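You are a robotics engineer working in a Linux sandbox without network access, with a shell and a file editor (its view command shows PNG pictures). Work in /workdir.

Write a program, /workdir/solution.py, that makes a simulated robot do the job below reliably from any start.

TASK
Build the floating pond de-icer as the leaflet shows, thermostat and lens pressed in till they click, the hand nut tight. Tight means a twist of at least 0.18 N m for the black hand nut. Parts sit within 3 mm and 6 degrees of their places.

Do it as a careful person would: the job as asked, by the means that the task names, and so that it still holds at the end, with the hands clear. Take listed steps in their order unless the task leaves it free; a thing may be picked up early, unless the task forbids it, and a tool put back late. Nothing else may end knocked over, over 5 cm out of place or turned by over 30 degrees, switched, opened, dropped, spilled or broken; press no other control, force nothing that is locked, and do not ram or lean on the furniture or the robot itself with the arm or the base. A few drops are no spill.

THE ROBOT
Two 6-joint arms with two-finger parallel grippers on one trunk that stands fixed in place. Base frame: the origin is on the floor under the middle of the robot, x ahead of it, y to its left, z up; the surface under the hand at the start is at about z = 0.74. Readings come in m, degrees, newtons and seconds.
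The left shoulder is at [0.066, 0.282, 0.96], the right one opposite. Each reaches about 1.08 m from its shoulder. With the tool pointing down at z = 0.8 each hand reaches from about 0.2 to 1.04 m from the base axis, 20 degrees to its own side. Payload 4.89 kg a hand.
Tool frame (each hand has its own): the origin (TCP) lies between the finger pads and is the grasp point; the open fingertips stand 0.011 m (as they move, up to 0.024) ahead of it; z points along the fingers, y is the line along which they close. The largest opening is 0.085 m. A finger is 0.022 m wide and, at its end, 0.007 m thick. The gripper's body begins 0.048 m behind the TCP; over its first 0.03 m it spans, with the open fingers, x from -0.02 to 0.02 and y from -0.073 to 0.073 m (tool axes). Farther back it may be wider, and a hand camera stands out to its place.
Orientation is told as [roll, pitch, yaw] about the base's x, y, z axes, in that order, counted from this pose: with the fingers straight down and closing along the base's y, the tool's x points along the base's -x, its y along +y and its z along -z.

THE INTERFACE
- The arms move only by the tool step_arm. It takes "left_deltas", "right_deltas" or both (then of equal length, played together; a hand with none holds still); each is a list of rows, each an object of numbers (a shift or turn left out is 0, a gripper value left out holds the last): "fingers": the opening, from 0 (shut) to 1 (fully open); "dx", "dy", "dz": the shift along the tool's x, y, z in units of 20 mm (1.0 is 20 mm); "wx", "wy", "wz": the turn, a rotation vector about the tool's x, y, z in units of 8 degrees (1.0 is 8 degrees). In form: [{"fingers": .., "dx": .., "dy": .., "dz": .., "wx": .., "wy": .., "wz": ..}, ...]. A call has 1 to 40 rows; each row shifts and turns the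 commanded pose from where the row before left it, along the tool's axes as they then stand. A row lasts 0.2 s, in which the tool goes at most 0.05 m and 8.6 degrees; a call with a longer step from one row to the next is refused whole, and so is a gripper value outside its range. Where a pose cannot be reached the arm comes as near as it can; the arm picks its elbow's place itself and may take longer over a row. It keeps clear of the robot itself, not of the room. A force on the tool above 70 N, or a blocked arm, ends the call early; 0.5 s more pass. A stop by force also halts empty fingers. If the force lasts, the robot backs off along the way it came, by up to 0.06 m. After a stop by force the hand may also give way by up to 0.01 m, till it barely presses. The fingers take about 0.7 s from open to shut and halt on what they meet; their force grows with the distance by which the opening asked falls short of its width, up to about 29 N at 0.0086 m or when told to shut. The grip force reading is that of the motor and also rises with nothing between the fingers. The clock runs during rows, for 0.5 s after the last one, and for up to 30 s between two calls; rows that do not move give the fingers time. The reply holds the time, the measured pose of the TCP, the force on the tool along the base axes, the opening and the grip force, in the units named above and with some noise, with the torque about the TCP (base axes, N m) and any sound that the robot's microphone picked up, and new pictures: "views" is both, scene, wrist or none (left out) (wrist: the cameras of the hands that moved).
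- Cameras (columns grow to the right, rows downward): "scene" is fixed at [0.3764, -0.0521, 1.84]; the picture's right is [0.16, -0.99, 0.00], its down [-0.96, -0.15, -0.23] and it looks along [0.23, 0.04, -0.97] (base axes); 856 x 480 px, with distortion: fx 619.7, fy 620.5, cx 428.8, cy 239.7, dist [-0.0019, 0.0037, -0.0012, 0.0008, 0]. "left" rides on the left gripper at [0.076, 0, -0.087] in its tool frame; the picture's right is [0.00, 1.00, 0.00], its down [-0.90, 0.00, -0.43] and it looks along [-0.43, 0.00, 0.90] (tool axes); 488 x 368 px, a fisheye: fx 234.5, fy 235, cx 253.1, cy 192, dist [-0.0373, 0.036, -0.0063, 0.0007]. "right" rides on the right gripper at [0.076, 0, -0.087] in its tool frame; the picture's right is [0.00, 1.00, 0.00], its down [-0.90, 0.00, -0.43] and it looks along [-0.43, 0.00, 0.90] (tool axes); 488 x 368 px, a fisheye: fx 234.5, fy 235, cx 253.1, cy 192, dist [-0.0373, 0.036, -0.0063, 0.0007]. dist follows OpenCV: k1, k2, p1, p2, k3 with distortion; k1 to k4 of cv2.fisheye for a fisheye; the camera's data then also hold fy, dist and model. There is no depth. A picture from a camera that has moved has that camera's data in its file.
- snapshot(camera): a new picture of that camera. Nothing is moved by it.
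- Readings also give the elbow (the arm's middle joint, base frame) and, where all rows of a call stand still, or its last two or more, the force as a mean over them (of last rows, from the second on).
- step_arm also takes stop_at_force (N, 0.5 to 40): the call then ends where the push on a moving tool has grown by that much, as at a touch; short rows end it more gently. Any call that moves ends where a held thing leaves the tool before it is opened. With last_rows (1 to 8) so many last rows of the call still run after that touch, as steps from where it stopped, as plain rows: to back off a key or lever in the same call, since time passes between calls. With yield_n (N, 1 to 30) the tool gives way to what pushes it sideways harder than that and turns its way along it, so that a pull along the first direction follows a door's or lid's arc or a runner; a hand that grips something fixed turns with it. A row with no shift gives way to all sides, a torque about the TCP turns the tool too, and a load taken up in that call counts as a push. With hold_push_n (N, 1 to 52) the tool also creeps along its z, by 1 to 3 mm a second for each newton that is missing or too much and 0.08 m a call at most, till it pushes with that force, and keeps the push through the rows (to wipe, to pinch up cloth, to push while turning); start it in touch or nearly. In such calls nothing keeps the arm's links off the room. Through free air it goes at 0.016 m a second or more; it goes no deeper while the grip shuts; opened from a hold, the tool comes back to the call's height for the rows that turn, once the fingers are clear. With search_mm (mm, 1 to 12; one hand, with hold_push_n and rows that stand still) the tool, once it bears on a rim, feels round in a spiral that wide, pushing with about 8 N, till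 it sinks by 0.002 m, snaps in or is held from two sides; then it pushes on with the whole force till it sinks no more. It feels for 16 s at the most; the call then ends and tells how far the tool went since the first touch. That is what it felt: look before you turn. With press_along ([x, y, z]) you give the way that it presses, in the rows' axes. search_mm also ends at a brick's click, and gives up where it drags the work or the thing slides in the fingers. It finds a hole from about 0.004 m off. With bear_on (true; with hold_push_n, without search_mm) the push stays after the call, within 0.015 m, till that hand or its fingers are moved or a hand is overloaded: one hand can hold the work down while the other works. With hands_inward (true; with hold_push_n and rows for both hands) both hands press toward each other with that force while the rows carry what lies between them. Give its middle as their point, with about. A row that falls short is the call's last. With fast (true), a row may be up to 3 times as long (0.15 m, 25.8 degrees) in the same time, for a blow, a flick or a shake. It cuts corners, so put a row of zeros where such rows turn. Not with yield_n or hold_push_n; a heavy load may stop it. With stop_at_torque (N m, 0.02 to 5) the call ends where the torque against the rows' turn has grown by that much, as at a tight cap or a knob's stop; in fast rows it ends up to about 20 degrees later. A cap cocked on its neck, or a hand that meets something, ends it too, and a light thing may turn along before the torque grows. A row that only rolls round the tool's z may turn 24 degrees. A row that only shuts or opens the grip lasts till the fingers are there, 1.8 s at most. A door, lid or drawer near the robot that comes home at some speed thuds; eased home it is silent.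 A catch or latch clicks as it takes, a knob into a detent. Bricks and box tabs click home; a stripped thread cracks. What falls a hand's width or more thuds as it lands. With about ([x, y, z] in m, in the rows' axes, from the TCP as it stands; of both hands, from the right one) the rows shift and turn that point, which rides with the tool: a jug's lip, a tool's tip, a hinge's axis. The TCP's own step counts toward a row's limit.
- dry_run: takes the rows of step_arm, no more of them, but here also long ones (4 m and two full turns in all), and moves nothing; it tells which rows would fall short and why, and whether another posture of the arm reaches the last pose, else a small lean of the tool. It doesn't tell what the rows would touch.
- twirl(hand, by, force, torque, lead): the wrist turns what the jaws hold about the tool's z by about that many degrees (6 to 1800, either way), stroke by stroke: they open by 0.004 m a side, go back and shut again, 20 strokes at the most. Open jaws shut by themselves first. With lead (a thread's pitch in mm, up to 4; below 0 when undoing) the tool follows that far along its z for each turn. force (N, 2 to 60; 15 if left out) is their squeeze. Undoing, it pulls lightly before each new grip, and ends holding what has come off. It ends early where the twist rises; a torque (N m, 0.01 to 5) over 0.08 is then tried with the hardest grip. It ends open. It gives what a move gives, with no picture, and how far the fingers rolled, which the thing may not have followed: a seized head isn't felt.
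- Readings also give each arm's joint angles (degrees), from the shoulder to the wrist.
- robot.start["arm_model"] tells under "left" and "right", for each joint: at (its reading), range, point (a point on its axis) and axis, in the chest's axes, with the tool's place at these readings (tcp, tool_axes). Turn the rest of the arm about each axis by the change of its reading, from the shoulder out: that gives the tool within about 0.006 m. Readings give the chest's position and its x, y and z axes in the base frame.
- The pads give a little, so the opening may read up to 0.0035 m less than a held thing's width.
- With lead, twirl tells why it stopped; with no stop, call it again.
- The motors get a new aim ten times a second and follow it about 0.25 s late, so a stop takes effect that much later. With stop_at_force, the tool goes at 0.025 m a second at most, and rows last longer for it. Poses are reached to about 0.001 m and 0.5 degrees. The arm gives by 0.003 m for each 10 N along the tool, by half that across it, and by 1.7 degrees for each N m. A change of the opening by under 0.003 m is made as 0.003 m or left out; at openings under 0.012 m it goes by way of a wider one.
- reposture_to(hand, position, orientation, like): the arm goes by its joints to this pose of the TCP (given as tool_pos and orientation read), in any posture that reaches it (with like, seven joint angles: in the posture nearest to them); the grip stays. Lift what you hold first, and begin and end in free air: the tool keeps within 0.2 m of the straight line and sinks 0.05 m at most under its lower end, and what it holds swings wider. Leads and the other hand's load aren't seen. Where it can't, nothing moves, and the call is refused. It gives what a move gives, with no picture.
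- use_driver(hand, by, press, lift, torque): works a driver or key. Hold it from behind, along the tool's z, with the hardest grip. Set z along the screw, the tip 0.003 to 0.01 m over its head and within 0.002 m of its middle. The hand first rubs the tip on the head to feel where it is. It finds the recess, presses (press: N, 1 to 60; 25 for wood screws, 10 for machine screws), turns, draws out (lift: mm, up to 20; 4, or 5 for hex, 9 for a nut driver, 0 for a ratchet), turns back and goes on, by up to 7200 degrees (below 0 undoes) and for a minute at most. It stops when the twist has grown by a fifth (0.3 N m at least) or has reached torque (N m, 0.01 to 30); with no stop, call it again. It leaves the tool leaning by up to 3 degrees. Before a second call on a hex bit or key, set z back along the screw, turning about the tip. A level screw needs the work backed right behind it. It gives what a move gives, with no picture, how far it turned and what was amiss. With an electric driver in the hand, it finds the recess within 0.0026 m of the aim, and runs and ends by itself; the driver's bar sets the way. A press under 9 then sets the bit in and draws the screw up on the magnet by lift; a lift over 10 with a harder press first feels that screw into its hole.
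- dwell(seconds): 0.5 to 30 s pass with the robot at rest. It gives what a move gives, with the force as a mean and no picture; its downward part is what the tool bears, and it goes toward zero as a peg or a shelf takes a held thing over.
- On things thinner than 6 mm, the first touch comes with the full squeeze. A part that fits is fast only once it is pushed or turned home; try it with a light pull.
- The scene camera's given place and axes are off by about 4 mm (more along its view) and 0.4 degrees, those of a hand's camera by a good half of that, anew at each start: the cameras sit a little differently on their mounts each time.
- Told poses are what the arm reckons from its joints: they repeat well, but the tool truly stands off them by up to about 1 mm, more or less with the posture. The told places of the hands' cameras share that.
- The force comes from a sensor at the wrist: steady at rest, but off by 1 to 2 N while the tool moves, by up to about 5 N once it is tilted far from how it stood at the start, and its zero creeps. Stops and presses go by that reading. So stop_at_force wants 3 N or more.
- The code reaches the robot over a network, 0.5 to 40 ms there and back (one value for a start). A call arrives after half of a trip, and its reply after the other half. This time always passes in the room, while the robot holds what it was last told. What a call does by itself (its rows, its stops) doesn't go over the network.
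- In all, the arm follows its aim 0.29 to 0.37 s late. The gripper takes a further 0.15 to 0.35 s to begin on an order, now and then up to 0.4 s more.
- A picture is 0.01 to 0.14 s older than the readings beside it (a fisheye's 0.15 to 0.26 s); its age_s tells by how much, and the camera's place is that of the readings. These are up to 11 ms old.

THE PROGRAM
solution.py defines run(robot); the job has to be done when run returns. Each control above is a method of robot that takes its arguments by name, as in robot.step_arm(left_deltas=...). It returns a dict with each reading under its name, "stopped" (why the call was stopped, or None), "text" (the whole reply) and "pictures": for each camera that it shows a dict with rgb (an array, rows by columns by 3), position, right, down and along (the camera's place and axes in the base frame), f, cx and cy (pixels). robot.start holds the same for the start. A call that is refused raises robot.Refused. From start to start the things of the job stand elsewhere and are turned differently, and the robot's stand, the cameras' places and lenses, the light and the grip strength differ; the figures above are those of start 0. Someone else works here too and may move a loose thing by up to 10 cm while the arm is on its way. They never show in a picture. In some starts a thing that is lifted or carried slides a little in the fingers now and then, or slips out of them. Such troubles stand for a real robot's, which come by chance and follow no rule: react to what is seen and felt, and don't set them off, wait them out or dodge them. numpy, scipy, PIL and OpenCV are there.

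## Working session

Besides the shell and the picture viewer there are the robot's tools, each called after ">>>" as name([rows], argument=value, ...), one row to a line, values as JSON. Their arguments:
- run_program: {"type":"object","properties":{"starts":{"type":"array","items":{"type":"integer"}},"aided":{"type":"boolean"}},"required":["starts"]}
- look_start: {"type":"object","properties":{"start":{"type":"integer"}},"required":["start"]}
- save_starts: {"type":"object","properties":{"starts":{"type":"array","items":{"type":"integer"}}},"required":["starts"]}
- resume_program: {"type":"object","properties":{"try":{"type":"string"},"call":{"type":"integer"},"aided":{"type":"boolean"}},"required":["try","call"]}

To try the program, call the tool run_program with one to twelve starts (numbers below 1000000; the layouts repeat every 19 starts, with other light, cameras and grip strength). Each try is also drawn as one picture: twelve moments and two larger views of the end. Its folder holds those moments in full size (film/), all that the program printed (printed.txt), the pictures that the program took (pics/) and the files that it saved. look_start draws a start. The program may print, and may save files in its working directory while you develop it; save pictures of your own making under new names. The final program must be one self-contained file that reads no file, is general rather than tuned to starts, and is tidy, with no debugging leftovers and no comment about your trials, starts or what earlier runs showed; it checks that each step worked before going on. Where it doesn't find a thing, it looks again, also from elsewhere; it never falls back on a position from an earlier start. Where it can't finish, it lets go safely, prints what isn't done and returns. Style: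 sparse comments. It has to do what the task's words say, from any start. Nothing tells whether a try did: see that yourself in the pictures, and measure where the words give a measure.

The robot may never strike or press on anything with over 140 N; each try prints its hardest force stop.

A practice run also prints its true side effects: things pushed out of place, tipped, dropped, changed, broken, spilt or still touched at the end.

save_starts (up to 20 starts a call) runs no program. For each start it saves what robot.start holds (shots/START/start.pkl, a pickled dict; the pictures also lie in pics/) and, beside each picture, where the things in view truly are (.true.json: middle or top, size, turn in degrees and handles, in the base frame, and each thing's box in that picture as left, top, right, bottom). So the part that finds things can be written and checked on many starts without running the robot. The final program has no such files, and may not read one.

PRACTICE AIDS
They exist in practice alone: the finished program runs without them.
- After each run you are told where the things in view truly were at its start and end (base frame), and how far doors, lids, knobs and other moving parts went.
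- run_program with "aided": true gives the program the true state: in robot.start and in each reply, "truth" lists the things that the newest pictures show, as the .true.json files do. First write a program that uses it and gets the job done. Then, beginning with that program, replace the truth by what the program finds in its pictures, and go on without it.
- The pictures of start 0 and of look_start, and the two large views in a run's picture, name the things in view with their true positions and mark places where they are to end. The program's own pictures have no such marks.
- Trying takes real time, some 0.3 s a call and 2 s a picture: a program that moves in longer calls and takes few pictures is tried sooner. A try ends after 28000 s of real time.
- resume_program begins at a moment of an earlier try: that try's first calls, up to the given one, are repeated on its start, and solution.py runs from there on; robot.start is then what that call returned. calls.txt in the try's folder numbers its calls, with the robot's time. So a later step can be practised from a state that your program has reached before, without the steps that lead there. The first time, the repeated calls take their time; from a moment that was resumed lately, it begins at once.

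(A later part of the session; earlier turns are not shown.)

View /workdir/pics/a.png

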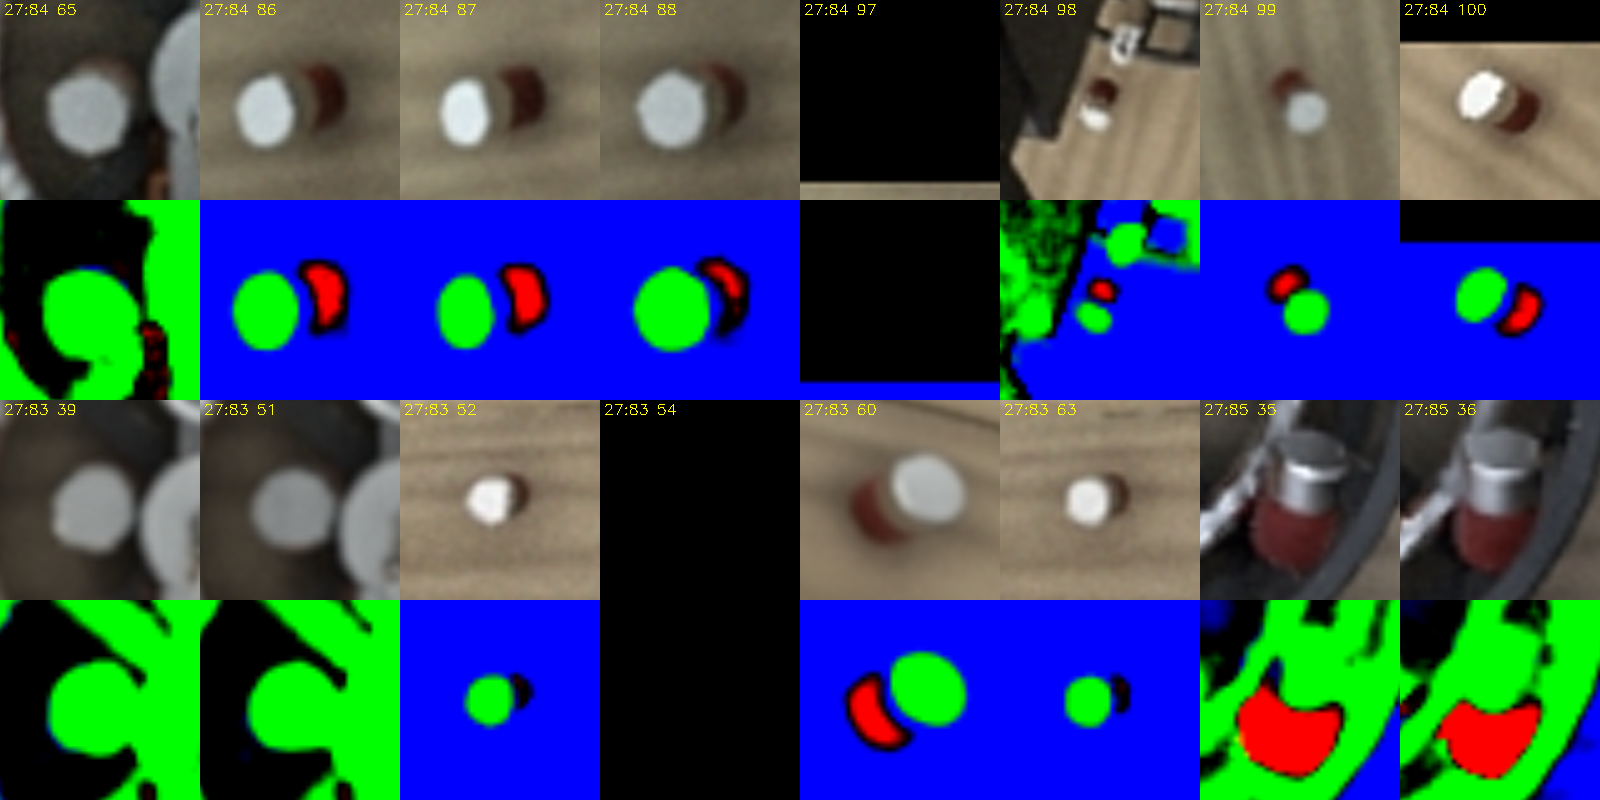

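```bash
cd /workdir && ls && ls dev src && wc -l src/*.py && cat dev/make.sh && cat src/d_find.py
```

```text
dev
pics
runs
shots
solution.py
src
start0
dev:
ba.py
base.py
c10.pkl
calib0.py
colstat.py
corr.py
dims.py
ed.py
final_v24.py
h_drop.py
h_flip.py
h_move.py
hough.py
lay.py
layouts.pkl
log.py
make.sh
ov.py
p13.py
plan.py
show.py
slides.py
src_v14
src_v18
src_v23
src_v24
start10.py
stats.py
sv.py
t_blue.py
t_diff.py
t_edge.py
t_find.py
t_hold.py
t_nuthold.py
t_plug.py
t_rel.py
t_states.py
t_ud.py
t_yaw.py
tune.py
vis.py
x1.py
x2.py

src:
a_geom.py
b_shapes.py
c_view.py
d_find.py
e_arm.py
f_bench.py
g_handler.py
h_job.py
  100 src/a_geom.py
  205 src/b_shapes.py
  228 src/c_view.py
  234 src/d_find.py
  174 src/e_arm.py
  137 src/f_bench.py
  268 src/g_handler.py
  459 src/h_job.py
 1805 total
#!/bin/bash
cd /workdir
if [ "$1" = final ]; then cat src/*.py > solution.py; else cat src/*.py dev/log.py $2 > solution.py; fi
python3 -c "import ast;ast.parse(open('solution.py').read())" && python3 solution.py && wc -l solution.py
# ---------------------------------------------------------------- finding things by colour

def band(inner, outer):
    return lambda x, y: (np.hypot(x, y) >= inner) & (np.hypot(x, y) <= outer)


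def strip(near, far, inner, outer):
    return lambda x, y: (x >= near) & (x <= far) & (np.abs(y) >= inner) & (np.abs(y) <= outer)


# paint, height and region (mm), and the share of the region that should have this paint
PATTERNS = {
    'leaflet': [('light', 5, strip(3, 12, 0, 205), 0.8), ('wood', 0, strip(-14, -5, 0, 205), 0.7),
                ('light', 5, strip(3, 12, 185, 205), 0.8), ('wood', 0, strip(-4, 12, 220, 240), 0.7),
                ('grey', 70, strip(20, 70, 0, 190), 0.6)],
    'float': [('dark', 32, band(52, 78), 0.85), ('wood', 10, band(0, 25), 0.5), ('wood', 20, band(98, 106), 0.6)],
    'guard': [('dark', 32, band(65, 73), 0.7), ('orange', 10, band(15, 42), 0.08), ('wood', 32, band(82, 90), 0.5)],
    'cover': [('teal', 5, band(0, 55), 0.7), ('wood', 5, band(64, 70), 0.6)],
    'element': [('grey', 5, band(48, 55), 0.65), ('grey', 20, band(0, 13), 0.7), ('wood', 5, band(61, 68), 0.7),
                ('light', 5, band(48, 55), 0.3), ('wood', 5, band(20, 42), 0.35)],
    'nut': [('solid', 12, band(0, 15), 0.85), ('dark', 12, band(0, 17), 0.12), ('wood', 10, band(25, 31), 0.7)],
    'thermostat': [('red', 10, band(0, 6), 0.5), ('wood', 10, band(22, 28), 0.6)],
    'lens': [('amber', 10, band(0, 7), 0.6), ('wood', 10, band(20, 26), 0.6)],
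}
FOUND = 0.7

# paint, its sign and places (mm) that tell how a part is turned
MARKS = {
    'guard': ('orange', 1, [(x, y, 11) for x in (22, 30, 38) for y in (-9, 0, 9)]),
    'element': ('dark', 1, [(32.5, 0, z) for z in range(20, 70, 6)]),
    'cover': ('teal', -1, [(x, y, 3) for x in (29, 33, 37) for y in (-4, 0, 4)]),
}


class Chart:
    """The table from above, merged from some views."""

    CELL = 3 * MM

    def __init__(self, views, centre, half):
        self.views = views
        self.points = grid(centre, half, self.CELL, 0)
        self.sights = {}

    def layer(self, paint, height):
        """The paint at that height, times how well each cell is seen; and the latter."""
        if height not in self.sights:
            points = self.points + (0, 0, height * MM)
            self.sights[height] = []
            for view in self.views:
                sight = view.pose[:3, 3] - points
                pixels = view.project(points).astype(np.float32)
                weight = view.sample(view.unhidden, pixels) * (sight[..., 2] / (sight ** 2).sum(2)) ** 2
                self.sights[height].append((view, pixels, weight.astype(np.float32)))
        total = sum(weight for _, _, weight in self.sights[height])
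        merged = sum(view.sample(view.paints[paint], pixels) * weight for view, pixels, weight in self.sights[height])
        return merged / np.maximum(total, 0.3), np.minimum(total / 0.3, 1)

    def distance(self, pose):
        return np.linalg.norm(self.points[..., :2] - pose[:2, 3], axis=2)

    def shows(self, pose):
        near = self.distance(pose) < 0.04
        return near.any() and self.layer('wood', 10)[1][near].min() > 0.9

    def find(self, name, allowed=True, yaws=(0,)):
        """The likeliest pose of a thing among the allowed cells, or None."""
        best, best_score = None, FOUND
        reach = 0.25 if name == 'leaflet' else 0.11
        layers = [self.layer(paint, height) for paint, height, _, _ in PATTERNS[name]]
        for yaw in yaws:
            x, y, _ = np.moveaxis(apply(turn('z', -yaw), grid((0, 0), reach, self.CELL, 0)) / MM, -1, 0)
            score = allowed
            for images, (_, _, region, share) in zip(layers, PATTERNS[name]):
                kernel = np.float32(region(x, y) / region(x, y).sum())
                have, shown = (cv2.filter2D(image, -1, kernel, borderType=cv2.BORDER_CONSTANT) for image in images)
                ratio = have / np.maximum(shown, 0.5) / share
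                score = score * np.interp(ratio, (0, 1, 2), (0, 1, 1.15))
            cell = np.unravel_index(score.argmax(), score.shape)
            if score[cell] > best_score:
                best, best_score = placed(*self.points[cell][:2], 0, yaw), score[cell]
        return best

    def table_corner(self, leaflet):
        """The x of the table's near edge and the y of its right edge."""
        wood, _ = self.layer('wood', 0)
        xs, ys = self.points[:, 0, 0], self.points[0, :, 1]
        rows, columns = xs < leaflet[0, 3] - 0.03, np.abs(ys) < 0.4
        runs = np.lib.stride_tricks.sliding_window_view(wood[rows][:, columns].mean(1), 5).min(1)
        near = xs[np.minimum(runs, 0.95).argmax()]
        rows &= xs > near
        return near, ys[np.cumsum(wood[rows][:, ys < 0].mean(0) - 0.7).argmin()]


def fit_level(view, name, pose, bodies=(), span=4, twist=0):
    """Fits a level part that lies within span (mm) and twist (degrees) of this pose."""
    frame = shift(*pose[:3, 3])
    step = 1 if span < 5 else 2
    near = poses_round(pose, frame, x=(span, step), y=(span, step), rz=(twist, 2.5))
    pose, _ = search([view], SHAPES[name], near, bodies)
    return refine([view], SHAPES[name], pose, frame, [3, 3, 0, 0, 0, 4 * bool(twist)], bodies)


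def fit_turned(view, name, pose, bodies=(), favour=0.0):
    """Fits a level part that may be turned any way; favour is the head start of the pose's own turn."""
    if name not in MARKS:
        return fit_level(view, name, pose, bodies, 8)
    paint, sign, marks = MARKS[name]
    frame, rated = shift(*pose[:3, 3]), []
    for yaw in range(0, 360, 15):
        near = poses_round(pose @ turn('z', yaw), frame, x=(8, 2), y=(8, 2), rz=(5, 5))
        best, score = search([view], SHAPES[name], near, bodies)
        pixels = view.project(apply(best, np.array([marks]) * MM))
        rated.append((score + 0.2 * sign * view.sample(view.paints[paint], pixels).mean() + favour * (yaw == 0), best))
    return fit_level(view, name, max(rated, key=lambda entry: entry[0])[1], bodies, 2, 5)


def lying(pose):
    return abs(pose[2, 2]) < 0.9


def upright(pose):
    return pose[2, 2] > 0.9


def footing(pose):
    """The level frame on the table under a part; for one that lies, x points to its top."""
    return placed(*pose[:2, 3], 0, heading(pose[:3, 2] if lying(pose) else pose[:3, 0]))


def resting(name, x, y, yaw, pitch):
    """A small part on the table: at pitch 0 upright, at 90 with its top towards the yaw, at 180 on its top."""
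    pose = placed(x, y, 0, yaw) @ turn('y', pitch)
    return raised(pose, SMALLS[name].rise(pose))


class Outline:
    """Rates poses of a plug by how its outline covers its colours in a view."""

    CELLS, SIDE = 300, 0.054

    def __init__(self, view, name, pose, with_metal=False):
        self.view, self.small = view, SMALLS[name]
        self.step = view.focal[0] * self.SIDE / self.CELLS / np.linalg.norm(view.pose[:3, 3] - pose[:3, 3])
        self.corner = view.project(pose[:3, 3]) - self.step * self.CELLS / 2
        pixels = self.corner + self.step * np.indices((self.CELLS, self.CELLS)).transpose(2, 1, 0)
        area = view.sample(view.unhidden, pixels) * np.float32(self.SIDE / self.CELLS / MM) ** 2
        self.gains = []
        for paint in self.small.paints:
            if paint == 'grey':
                gain = (view.sample(view.paints[paint], pixels) - 0.3) * with_metal
            else:
                gain = 2 * ramp(view.sample(view.matte(paint), pixels, cv2.INTER_CUBIC), 0.25, 0.7) - 1
            self.gains.append(gain * area)
        self.full = max(float(np.maximum(self.gains[0], 0).sum()), 100.0)

    def rate(self, pose):
        """Covered area less stray area, in square mm."""
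        sections = list(enumerate(self.small.sections))
        if apply(inv(pose), self.view.pose[:3, 3])[2] > 0:
            sections.reverse()
        labels = np.full((self.CELLS, self.CELLS), 255, np.uint8)
        for label, points in sections:
            cells = (self.view.project(apply(pose, points)) - self.corner) / self.step
            cv2.fillConvexPoly(labels, cv2.convexHull(np.int32(np.round(cells * 16))), label, shift=4)
        return sum(float(self.gains[label][labels == label].sum()) for label, _ in sections)

    def climb(self, pose, frame, steps, rounds=5):
        """Improves the pose by halving steps (mm, degrees) along the frame's axes; returns it and its rating."""
        moves = np.diag(np.r_[np.multiply(steps[:3], MM), np.radians(steps[3:])])
        local, state, best = inv(frame) @ pose, np.zeros(6), self.rate(pose)
        for halving in range(rounds):
            for move in list(moves[moves.any(1)] / 2 ** halving) * 2:
                for sign in (1, -1):
                    while (rating := self.rate(frame @ nudge(state + sign * move) @ local)) > best:
                        state, best = state + sign * move, rating
        return frame @ nudge(state) @ local, best

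    def settle(self, pose, step=2.0, rounds=5):
        """The same for a part that rests on the table."""
        return self.climb(pose, footing(pose), [step, step, 0, 0, 0, 4 * step * lying(pose)], rounds)


def fit_plug(view, name, pose, pitches):
    """Tells how a plug rests on the table. Returns its pose and the fit's quality."""
    outline = Outline(view, name, pose, with_metal=True)
    starts = [resting(name, *pose[:2, 3], yaw, pitch)
              for pitch in pitches for yaw in range(0, 360, 45 if pitch % 180 else 360)]
    pose, _ = max((outline.settle(start, 3, 4) for start in starts), key=lambda fit: fit[1])
    ways = [pose] + [pose @ UPSIDE_DOWN] * int(abs(pose[2, 2]) < 0.1)
    pose, rating = max((outline.settle(way, 1) for way in ways), key=lambda fit: fit[1])
    return pose, rating / outline.full


def fit_nut(view, pose, bodies):
    """Fits the nut upright, leaning on its rim, on its side or on its top."""
    brass = shows_at(view, 'amber', raised(footing(pose), 0.016), 0.018) > 0.035
    starts = [resting('nut', *pose[:2, 3], yaw, pitch) for pitch in ((90, 180) if brass else (0, 35, 90))
              for yaw in range(0, 360 if pitch % 180 else 45, 15)]
    fits = (search([view], SHAPES['nut'], poses_round(start, footing(start), x=(8, 1), y=(8, 1), rz=(5, 5)), bodies)
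            for start in starts)
    return fit_level(view, 'nut', max(fits, key=lambda fit: fit[1])[0], bodies, 2, 5)


def plug_on_work(name, views, work):
    """The point on the work at which most of these views show a plug's colour, or None."""
    paint = SMALLS[name].paints[0]
    cells = np.stack([apply(work, grid((0, 0), 0.12, 2 * MM, z * MM - TABLE)) for z in range(8, 112, 3)])
    shares = (np.mean([view.sample(view.paints[paint], view.project(level)) for view in views], 0) for level in cells)
    scores = np.stack([cv2.GaussianBlur(share ** 2, (0, 0), 3) for share in shares])
    point = cells[np.unravel_index(scores.argmax(), scores.shape)]
    return point if scores.max() > 0.15 and apart(shift(*point), work) < 0.08 else None


def nut_on_work(view, work, bare_view, bare_work):
    """The point on the cover or the float where the picture has changed as if the nut lay there, or None."""
    cells = grid((0, 0), 0.1, MM, 0.08 - TABLE)
    radii = np.linalg.norm(cells[..., :2], axis=2)
    now, then = (v.sample(v.hues, v.project(apply(w, cells))) for v, w in ((view, work), (bare_view, bare_work)))
    change = ramp(np.linalg.norm(now - then - np.median(now - then, (0, 1)), axis=2), 0.08, 0.2)
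    if cv2.blur(change * (radii < 0.072), (13, 13)).max() < 0.55:
        return None
    disc = np.float32(radii[80:-80, 80:-80] < radius_of('nut'))
    scores = cv2.GaussianBlur(cv2.filter2D(change, -1, disc), (0, 0), 3) * (radii < 0.082)
    return apply(work, cells[np.unravel_index(scores.argmax(), scores.shape)])


def shows_at(view, paint, pose, radius):
    """The share of a disc that has this paint."""
    disc = [(x * radius, y * radius, 0) for x, y in itertools.product(np.linspace(-1, 1, 21), repeat=2)
            if math.hypot(x, y) <= 1]
    return view.sample(view.paints[paint], view.project(apply(pose, [disc]))).mean()
```

```bash
cd /workdir && cat src/h_job.py
```

```text
# ---------------------------------------------------------------- the job

# the part that a part is aimed at, and the heights over its seat (mm) at which the aim is checked
STATIONS = {
    'element': ('guard', (97, 14)), 'thermostat': ('element', (16,)), 'float': ('element', ()),
    'cover': ('element', (38, 16)), 'nut': ('cover', (20,)), 'lens': ('cover', (12,)),
}
# how high over its seat (mm) a part stops when it has found its way in, and how much higher it may read
ENTRIES = {
    'element': (0, 4.5), 'thermostat': (0, 4.5), 'float': (0, 8),
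    'cover': (0, 4.5), 'nut': (7.5, 3), 'lens': (0, 4.5),
}
HOPS = [(0, 0)] * 2 + [(r * math.cos(a), r * math.sin(a)) for r, count in ((1.0, 4), (2.0, 8))
                       for a in np.arange(count) * 2 * np.pi / count]
WORK_TOP, LIFT = 0.105, 0.045
NUT_PITCH, NUT_TWIST = 1.25 * MM, 0.28


class Job(Handler):
    def __init__(self, robot):
        super().__init__(robot)
        self.refused, self.hand = robot.Refused, self.arms[1]
        self.undone, self.setbacks, self.first_looks = list(ORDER), collections.Counter(), {}

    def build(self):
        self.attempt(self.survey, ORDER)
        self.attempt(self.set_out)
        for name in ORDER:
            self.attempt(self.install, name)
            self.undone.remove(name)

    def attempt(self, step, *arguments):
        for count in range(16):
            try:
                if count:
                    self.recover()
                return step(*arguments)
            except (Setback, self.refused) as setback:
                print(f'Trying again: {setback}.')
                self.setbacks[type(setback)] += 1
                if self.setbacks[Blocked] > 2 or self.setbacks[Missing] > 2:
                    raise Unfinished(setback) from setback
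                if isinstance(setback, Blocked):
                    self.arms[0].wall -= 0.02
        raise Unfinished('a step keeps failing')

    def leave(self):
        """Puts down what is still held and takes the hands away."""
        for _ in range(3):
            try:
                self.recover()
                for arm in self.arms:
                    self.park(arm)
                return
            except (Setback, Unfinished, self.refused) as trouble:
                print(f'Clearing away: {trouble}.')

    def install(self, name):
        if name == 'guard':
            return self.settle_in()
        if name not in self.bench.built:
            self.mount(name)
        if name in PLUGS:
            self.click(name)
        elif name == 'float':
            self.centre_float()
        elif name == 'nut':
            self.fasten()

    def set_out(self):
        """Puts the guard where both hands work on it with ease."""
        arm = self.locate('guard')
        if not arm.calibrated:
            self.bench.places['guard'] = self.calibrate(arm, self.bench.places['guard'])
        if not self.relocate(arm, 'guard'):
            self.make_room('guard')
            raise Setback('the guard was hemmed in')

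    def settle_in(self):
        bench = self.bench
        self.locate('guard')
        for arm in self.arms:
            if not arm.calibrated:
                bench.places['guard'] = self.calibrate(arm, bench.places['guard'])
        bench.work = bench.places.pop('guard')
        bench.built.append('guard')

    # ------------------------------------------------------------ seeing the work and the held part

    def fit_work(self, arm, view, part, fit, **options):
        """Fits a mounted part in this view and updates the work's pose. Returns whether it fitted."""
        bench = self.bench
        bodies = bench.bodies(part) + ([(SHAPES[arm.load], arm.held())] if arm.load else [])
        pose, match = fit(view, part, bench.seat(part), bodies, **options)
        if match > MATCH:
            bench.work = pose @ inv(SEATS[part])
        return match > MATCH

    def facing(self, arm, point):
        """The tool at this point, pointing down and in line with the work."""
        tool = tool_at(point, heading(self.bench.work[:3, 0]))
        return tool if abs(arm.posture(tool).roll) < 150 else tool @ turn('z', 180)

    def find_work(self, arm, part):
        """Looks at the work past the empty hand, following it if it has moved. Returns the view."""
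        bench = self.bench
        for _ in range(3):
            self.travel(arm, arm.within(self.facing(arm, bench.work[:3, 3] + (0, 0, 0.16)) @ shift(-0.05)), 0.06)
            view = arm.look()
            if self.fit_work(arm, view, part, fit_turned, favour=0.04):
                return view
            rim = 'float' if 'float' in bench.built else 'guard'
            pose, _ = search([view], SHAPES[rim], poses_round(bench.seat(rim), bench.work, x=(111, 3), y=(111, 3)))
            bench.work = pose @ inv(SEATS[rim])
        raise Setback('the work is not where it was')

    def fit_hold(self, arm, view):
        """Refines how the part sits in the fingers; one that has slid far has to be gripped anew."""
        name, pose = arm.load, arm.held()
        frame = arm.pose @ shift(z=tip_reach(arm.opening) - 6 * MM)
        if name in PLUGS:
            outline = Outline(view, name, pose)
            loose, rating = outline.climb(pose, frame, [0, 0.5, 1.5, 0, 0, 0])
            sunk = pose[2, 3] - loose[2, 3]
            pose = loose if sunk > 1.8 * MM else raised(loose, sunk)
            firm = rating > 0.75 * outline.full and abs(frame[2, 3] - 6 * MM - loose[2, 3]) < 4.5 * MM
        else:
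            shape, free = SHAPES[name], name != 'float'
            pose, _ = search([view], shape, poses_round(pose, frame, x=(3, 1), y=(free, 1), rz=(17.5 * free, 2.5)))
            pose, _ = refine([view], shape, pose, frame, [2, free, 0, 0, 0, 3 * free])
            loose, match = refine([view], shape, pose, frame, [3, 1, 5, 2, 3, 3 * free], reaches=(5, 4, 3, 2, 1.5))
            down, up = (2.5, 2.0) if name == 'nut' else (4.5, 6.0)
            firm = (match > 0.42 and -down < (loose[2, 3] - pose[2, 3]) / MM < up
                    and angle_between(loose[:3, 2], pose[:3, 2]) < 5)
        if not firm:
            raise Setback(f'the {name} has slid in the fingers')
        arm.grasp = arm.grasp._replace(hold=inv(arm.pose) @ pose)

    # ------------------------------------------------------------ getting at a part

    def fetch(self, name):
        """Takes a part in the grasp that mounts it. Returns the arm."""
        for _ in range(6):
            try:
                arm = self.locate(name)
            except Missing:
                self.move_work()
                arm = self.locate(name)
            pose = self.bench.places[name]
            if upright(pose) and (grasp := self.mounting_grasp(arm, name, pose)):
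                self.pick(arm, name, grasp)
                return arm
            if not self.relocate(arm, name):
                self.make_room(name)
        raise Setback(f'the {name} cannot be taken upright')

    def inspect(self, name):
        """Looks at the work before a part is fetched, and takes that part off if it has fallen on it."""
        arm, *bare = self.first_looks.get(name, [self.hand])
        views, point = [self.find_work(arm, STATIONS[name][0])], None
        if not bare:
            self.first_looks[name] = arm, views[0], self.bench.work
        elif name == 'nut':
            point = nut_on_work(views[0], self.bench.work, *bare)
        elif name in PLUGS:
            for side in (0.05, -0.1):
                arm.move(arm.within(arm.aim @ shift(y=side)))
                views.append(arm.look())
            point = plug_on_work(name, views, self.bench.work)
        if point is not None:
            self.retrieve(arm, name, point)

    def pinch(self, arm, point, opening):
        """The tool pose that gets the fingers lowest round a point on the work."""
        tops = np.vstack([apply(self.bench.seat(name), SHAPES[name].cloud(0.004)) for name in self.bench.built])
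        boxes = [box for width in np.linspace(0.016, opening, 4) for box in gripper_shape(width).boxes]
        rated = []
        for yaw, offset in itertools.product(range(-180, 180, 15), (0, 4 * MM, -4 * MM)):
            tool = tool_at(point + (0, 0, tip_reach(0.016) - 0.006), yaw) @ shift(offset)
            points = apply(inv(tool), tops)
            lift = max(high[2] - points[((points > low) & (points < high))[:, :2].all(1), 2].min(initial=high[2])
                       for low, high in boxes)
            cost = lift + 0.4 * abs(offset) + 1e-5 * abs(arm.posture(tool).roll) + (not arm.reaches(tool))
            rated.append((cost, raised(tool, lift)))
        return min(rated, key=lambda entry: entry[0])[1]

    def retrieve(self, arm, name, point):
        """Pinches a small part that lies on the work, however it lies, and puts it on the table."""
        opening = GRIPS[name][4] * MM
        tool = self.pinch(arm, point, opening)
        arm.move(at_least(tool, 0.16), opening=opening)
        if arm.feel(tool, 4, 0.002):
            arm.move(raised(arm.aim, 0.003))
        arm.grip(0)
        if arm.opening > 0.0125:
            pose = raised(shift(*arm.pose[:3, 3]), SMALLS[name].length / 2 - tip_reach(arm.opening))
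            arm.load, arm.grasp = name, Grasp(inv(arm.pose) @ pose, arm.opening, opening)
            self.bench.places.pop(name, None)
        else:
            arm.grip(opening)
        self.recover()

    def make_room(self, name):
        """Moves the nearest neighbour away from a part that no hand gets at."""
        bench = self.bench
        gaps = [(apart(pose, bench.places[name]) - radius_of(other), other) for other, pose in bench.things(name)]
        for gap, other in sorted(gaps):
            if gap < radius_of(name) + 0.1:
                if other in bench.built:
                    return self.move_work()
                if self.relocate(self.locate(other), other):
                    return
        raise Unfinished(f'the {name} is out of reach')

    def way_for_work(self):
        """A clear shift that takes the lifted work to another free spot."""
        bench = self.bench
        cloud = apply(raised(bench.work, LIFT), BULKS['guard'].cloud())
        for spot in bench.free_spots('work', (0.56, 0), 0.1):
            way = np.r_[spot - bench.work[:2, 3], 0]
            if (np.linalg.norm(way) > 0.12 and spot[0] < 0.72 and abs(spot[1]) < 0.21
                    and all(bench.clear(cloud + t * way, 0.004, 'work') for t in np.linspace(0.1, 1, 10))):
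                return shift(*way)
        raise Unfinished('there is no room to move the work')

    def move_work(self):
        """Lifts the work by its stud, or by its nut, away from what lies against or under it."""
        arm, bench = self.hand, self.bench
        self.find_work(arm, next(name for name in KEYED[::-1] if name in bench.built))
        height, opening = (0.117, 0.05) if 'nut' in bench.built else (0.112, 0.03)
        tool, way = self.facing(arm, bench.work[:3, 3] + (0, 0, height)), self.way_for_work()
        arm.move(at_least(tool, 0.16), opening=opening)
        if arm.feel(tool, 5, 0.004):
            raise Setback('the hand met something on its way to the stud')
        arm.grip(0)
        try:
            arm.move(raised(tool, LIFT), raised(way @ tool, LIFT), speed=0.015)
        finally:
            bench.work = shift(*(arm.pose - tool)[:2, 3]) @ bench.work
            arm.feel(raised(arm.aim, tool[2, 3] - arm.aim[2, 3] - 0.004), 4.5)
            arm.grip(opening)
        arm.move(at_least(arm.aim, 0.16), speed=0.015)
        if bench.built[-1] == 'float':
            self.centre_float()

    # ------------------------------------------------------------ putting a part on

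    def aim_at_seat(self, arm, offset=(0, 0)):
        """The tool pose that seats the held part."""
        seat = self.bench.seat(arm.load) @ shift(*np.multiply(offset, MM))
        if arm.load not in KEYED:
            seat = seat @ turn('z', split(self.facing(arm, seat[:3, 3]))[1] - split(arm.grasp.tool(seat))[1])
        return arm.grasp.tool(seat)

    def over_seat(self, arm):
        """The same, but so high that the part passes over the work even if it slides."""
        bottom = SEATS[arm.load][2, 3] + BULKS[arm.load].cloud()[:, 2].min()
        return raised(self.aim_at_seat(arm), WORK_TOP + (SAG if arm.load in ('element', 'float') else 0.012) - bottom)

    def gap(self, arm):
        """How high the held part stands over its seat."""
        if not arm.holds():
            raise Setback(f'the {arm.load} has left the fingers')
        return arm.held()[2, 3] - self.bench.seat(arm.load)[2, 3]

    def bring(self, arm):
        """Carries the held part low to the side of the work, and checks the grip before it goes over it."""
        work, radius = self.bench.work[:2, 3], radius_of(arm.load)
        way = arm.held()[:2, 3] - work
        wish = work + way / np.linalg.norm(way) * (radius_of('float') + radius + 0.05)
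        pose = self.aim_at_seat(arm) @ arm.grasp.hold
        if (goal := self.on_table(arm, self.bench.free_spots(arm.load, wish, radius + 0.02)[:30], pose)) is not None:
            self.carry(arm, goal)
            self.fit_hold(arm, arm.look())

    def line_up(self, arm, part):
        """Takes the held part over its seat, by way of a place from which the camera sees past it."""
        aside = shift(-0.075 * (radius_of(arm.load) > 0.03), 1.7 * arm.grasp.hold[1, 3] * (arm.load == 'float'))
        self.travel(arm, arm.within(self.over_seat(arm) @ aside))
        view = arm.look()
        self.fit_hold(arm, view)
        if not self.fit_work(arm, view, part, fit_level, twist=5):
            raise Setback('the work has moved')
        arm.move(self.over_seat(arm), speed=0.02)

    def lower(self, arm, end, slack, beyond):
        """Feels the held part down to a height over its seat (mm), aiming anew and aside where it catches."""
        entering = arm.load in PLUGS and end == 0
        for offset in HOPS:
            view = arm.look()
            self.fit_hold(arm, view)
            if arm.load not in ('float', 'cover'):
                self.fit_work(arm, view, STATIONS[arm.load][0], fit_level, span=2, twist=2.5 * (arm.load == 'element'))
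            goal = self.aim_at_seat(arm, offset)
            arm.move(raised(goal, self.gap(arm)), speed=0.01)
            arm.feel(raised(goal, (end - beyond) * MM), 4.5, 0.001 if entering else 0.002)
            for force in (10, 16) if entering else ():
                if self.gap(arm) > 3 * MM:
                    arm.feel(raised(arm.aim, -0.016), force, 0.001)
            if self.gap(arm) < (end + slack) * MM:
                return
            arm.move(raised(arm.aim, 0.004), speed=0.01)
        raise Setback(f'the {arm.load} does not go down')

    def mount(self, name):
        part, heights = STATIONS[name]
        self.inspect(name)
        arm = self.hand = self.fetch(name)
        self.bring(arm)
        self.line_up(arm, part)
        arm.heard = ''
        for height in heights:
            self.lower(arm, height, 2.5, 0)
        self.lower(arm, *ENTRIES[name], 6)
        self.release(arm)

    def release(self, arm):
        self.bench.built.append(arm.load)
        arm.grip(arm.grasp.width + (0.008 if arm.load == 'float' else 0.014))
        arm.load = None
        arm.move(at_least(arm.aim, 0.16), speed=0.015)

    def astray(self, name):
        """Takes a part that is not at its seat for a loose one again."""
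        self.bench.built.remove(name)
        self.bench.places[name] = placed(*self.bench.seat(name)[:2, 3])
        return Setback(f'the {name} is not at its seat')

    # ------------------------------------------------------------ making it fast

    def centre_float(self):
        """Measures how the float lies on the guard and shifts it till it is centred."""
        arm, bench = self.hand, self.bench
        for _ in range(4):
            view = self.find_work(arm, 'element')
            seat = bench.seat('float')
            pose, match = fit_level(view, 'float', seat, bench.bodies('float'), 8)
            if match < MATCH:
                raise self.astray('float')
            if apart(pose, seat) < 1.8 * MM:
                return
            error = pose[:3, 3] - seat[:3, 3]
            tool = self.facing(arm, pose[:3, 3]) @ shift(0, -arm.grasp.hold[1, 3], -arm.grasp.hold[2, 3])
            arm.move(at_least(tool, 0.16), opening=0.056)
            if arm.feel(tool, 5, 0.004):
                raise Setback('the hand met something on its way to the float')
            arm.grip(0)
            tool = shift(*-error) @ arm.aim
            arm.move(raised(arm.aim, 0.004), raised(tool, 0.004), speed=0.005)
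            arm.feel(raised(tool, -0.01), 4.5)
            arm.grip(0.053)
            arm.move(at_least(arm.aim, 0.16), speed=0.015)
        raise Setback('the float does not stay centred')

    def touch(self, arm, point):
        """Brings the shut fingertips down on a point. Returns the tool's pose for that point."""
        goal = self.facing(arm, point + (0, 0, tip_reach(0)))
        arm.move(at_least(goal, 0.16), opening=0)
        arm.move(raised(goal, 0.014), speed=0.015)
        arm.feel(raised(goal, -0.008), 5, 0.001)
        return goal

    def click(self, name):
        """Presses a plug home with the shut fingertips."""
        arm, bench = self.hand, self.bench
        view = self.find_work(arm, STATIONS[name][0])
        top = raised(bench.seat(name), SMALLS[name].length / 2)
        if shows_at(view, SMALLS[name].paints[0], top, 0.004) < 0.6:
            raise self.astray(name)
        goal = self.touch(arm, top[:3, 3])
        for force, step in ((18, 0.001), (28, 0.001), (40, 0.001), (40, 0.003)):
            arm.feel(raised(arm.aim, -0.026), force, step)
            if 'snap' in arm.heard:
                break
        gap = arm.pose[2, 3] - goal[2, 3]
        arm.move(at_least(goal, 0.16), speed=0.015)
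        if abs(gap) > 2.5 * MM:
            raise Setback(f'the {name} is not home')
        if 'snap' not in arm.heard:
            print(f'The {name} is down and has had the full push, but no click was heard.')

    def nut_rise(self, arm):
        """Feels how high the nut stands over the cover's hub."""
        self.find_work(arm, 'cover')
        goal = self.touch(arm, self.bench.work[:3, 3] + (0, 0, WORK_TOP))
        rise = arm.pose[2, 3] - goal[2, 3]
        arm.move(at_least(goal, 0.16), speed=0.015)
        if rise < -2.5 * MM:
            raise self.astray('nut')
        return rise

    def nut_tool(self, arm, rise, roll):
        """The tool pose on the nut, with the wrist at this roll."""
        tool = tool_at(self.bench.seat('nut')[:3, 3] + (0, 0, rise + 21 * MM), 0)
        return tool @ turn('z', arm.posture(tool).roll - roll)

    def reach_nut(self, arm, rise, roll):
        arm.move(at_least(self.nut_tool(arm, rise, roll), 0.16), opening=0.044)
        if arm.feel(self.nut_tool(arm, rise, roll), 5, 0.003):
            raise Setback('the hand met something on its way to the nut')

    def stroke(self, arm, rise, roll, degrees, rate, torque):
        """One turn of the nut with the wrist. Returns whether the twist ended it."""
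        arm.spin(self.nut_tool(arm, rise, roll))
        arm.grip(0)
        if abs(arm.opening - 0.033) > 0.004:
            arm.grip(0.05)
            raise Setback('the nut is not in the grip')
        pressed = raised(arm.aim, -2 * MM)
        arm.play([pressed])
        angles = np.arange(rate, degrees + 0.1, rate)
        stopped = arm.play([pressed @ turn('z', a) for a in angles], stop_at_torque=torque)
        arm.grip(0.044)
        return bool(stopped) and 'torque' in stopped

    def run_down(self, arm, rise):
        self.reach_nut(arm, rise, 150)
        for left in np.arange(rise, -1.5 * MM, -NUT_PITCH * 300 / 360):
            if self.stroke(arm, max(left, 0.0), 150, 300, 15, 0.1):
                break
        arm.move(at_least(arm.aim, 0.16), speed=0.015)

    def resting_pose(self, helper):
        """Shut fingertips on the float, leaning away from the nut."""
        rest = tool_at(self.bench.work[:3, 3] + (0, helper.sign * 0.07, 0.069), -helper.sign * 90, -45)
        return rest @ shift(-0.011, 0, -tip_reach(0))

    def tighten(self, arm):
        """One hand holds the work down by the float while the other turns the nut. Returns whether it is tight."""
        if not self.other(arm).reaches(self.resting_pose(self.other(arm))):
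            arm = self.other(arm)
        self.find_work(arm, 'cover')
        helper = self.other(arm)
        rest = self.resting_pose(helper)
        helper.move(raised(rest, 0.1), raised(rest, 0.015), opening=0)
        if not helper.feel(raised(rest, -0.008), 4, 0.002):
            raise Setback('the float is not under the helping hand')
        helper.play([raised(helper.aim, -k * MM) for k in (2, 4, 6, 8)])
        self.reach_nut(arm, 0, 30)
        tight = any(self.stroke(arm, 0, 30, 60, 1.5, NUT_TWIST) for _ in range(8))
        arm.move(at_least(arm.aim, 0.16), speed=0.015)
        helper.move(raised(rest, 0.1), speed=0.01)
        return tight

    def fasten(self):
        arm = self.hand
        if (rise := self.nut_rise(arm)) > 1 * MM:
            self.run_down(arm, rise)
        if not self.tighten(arm) or self.nut_rise(arm) > 2 * MM:
            raise Setback('the nut is not tight on the cover')


def run(robot):
    job = Job(robot)
    try:
        job.build()
    except Exception as trouble:
        print(f'Not done: {", ".join(job.undone)} ({trouble}).')
    job.leave()
```

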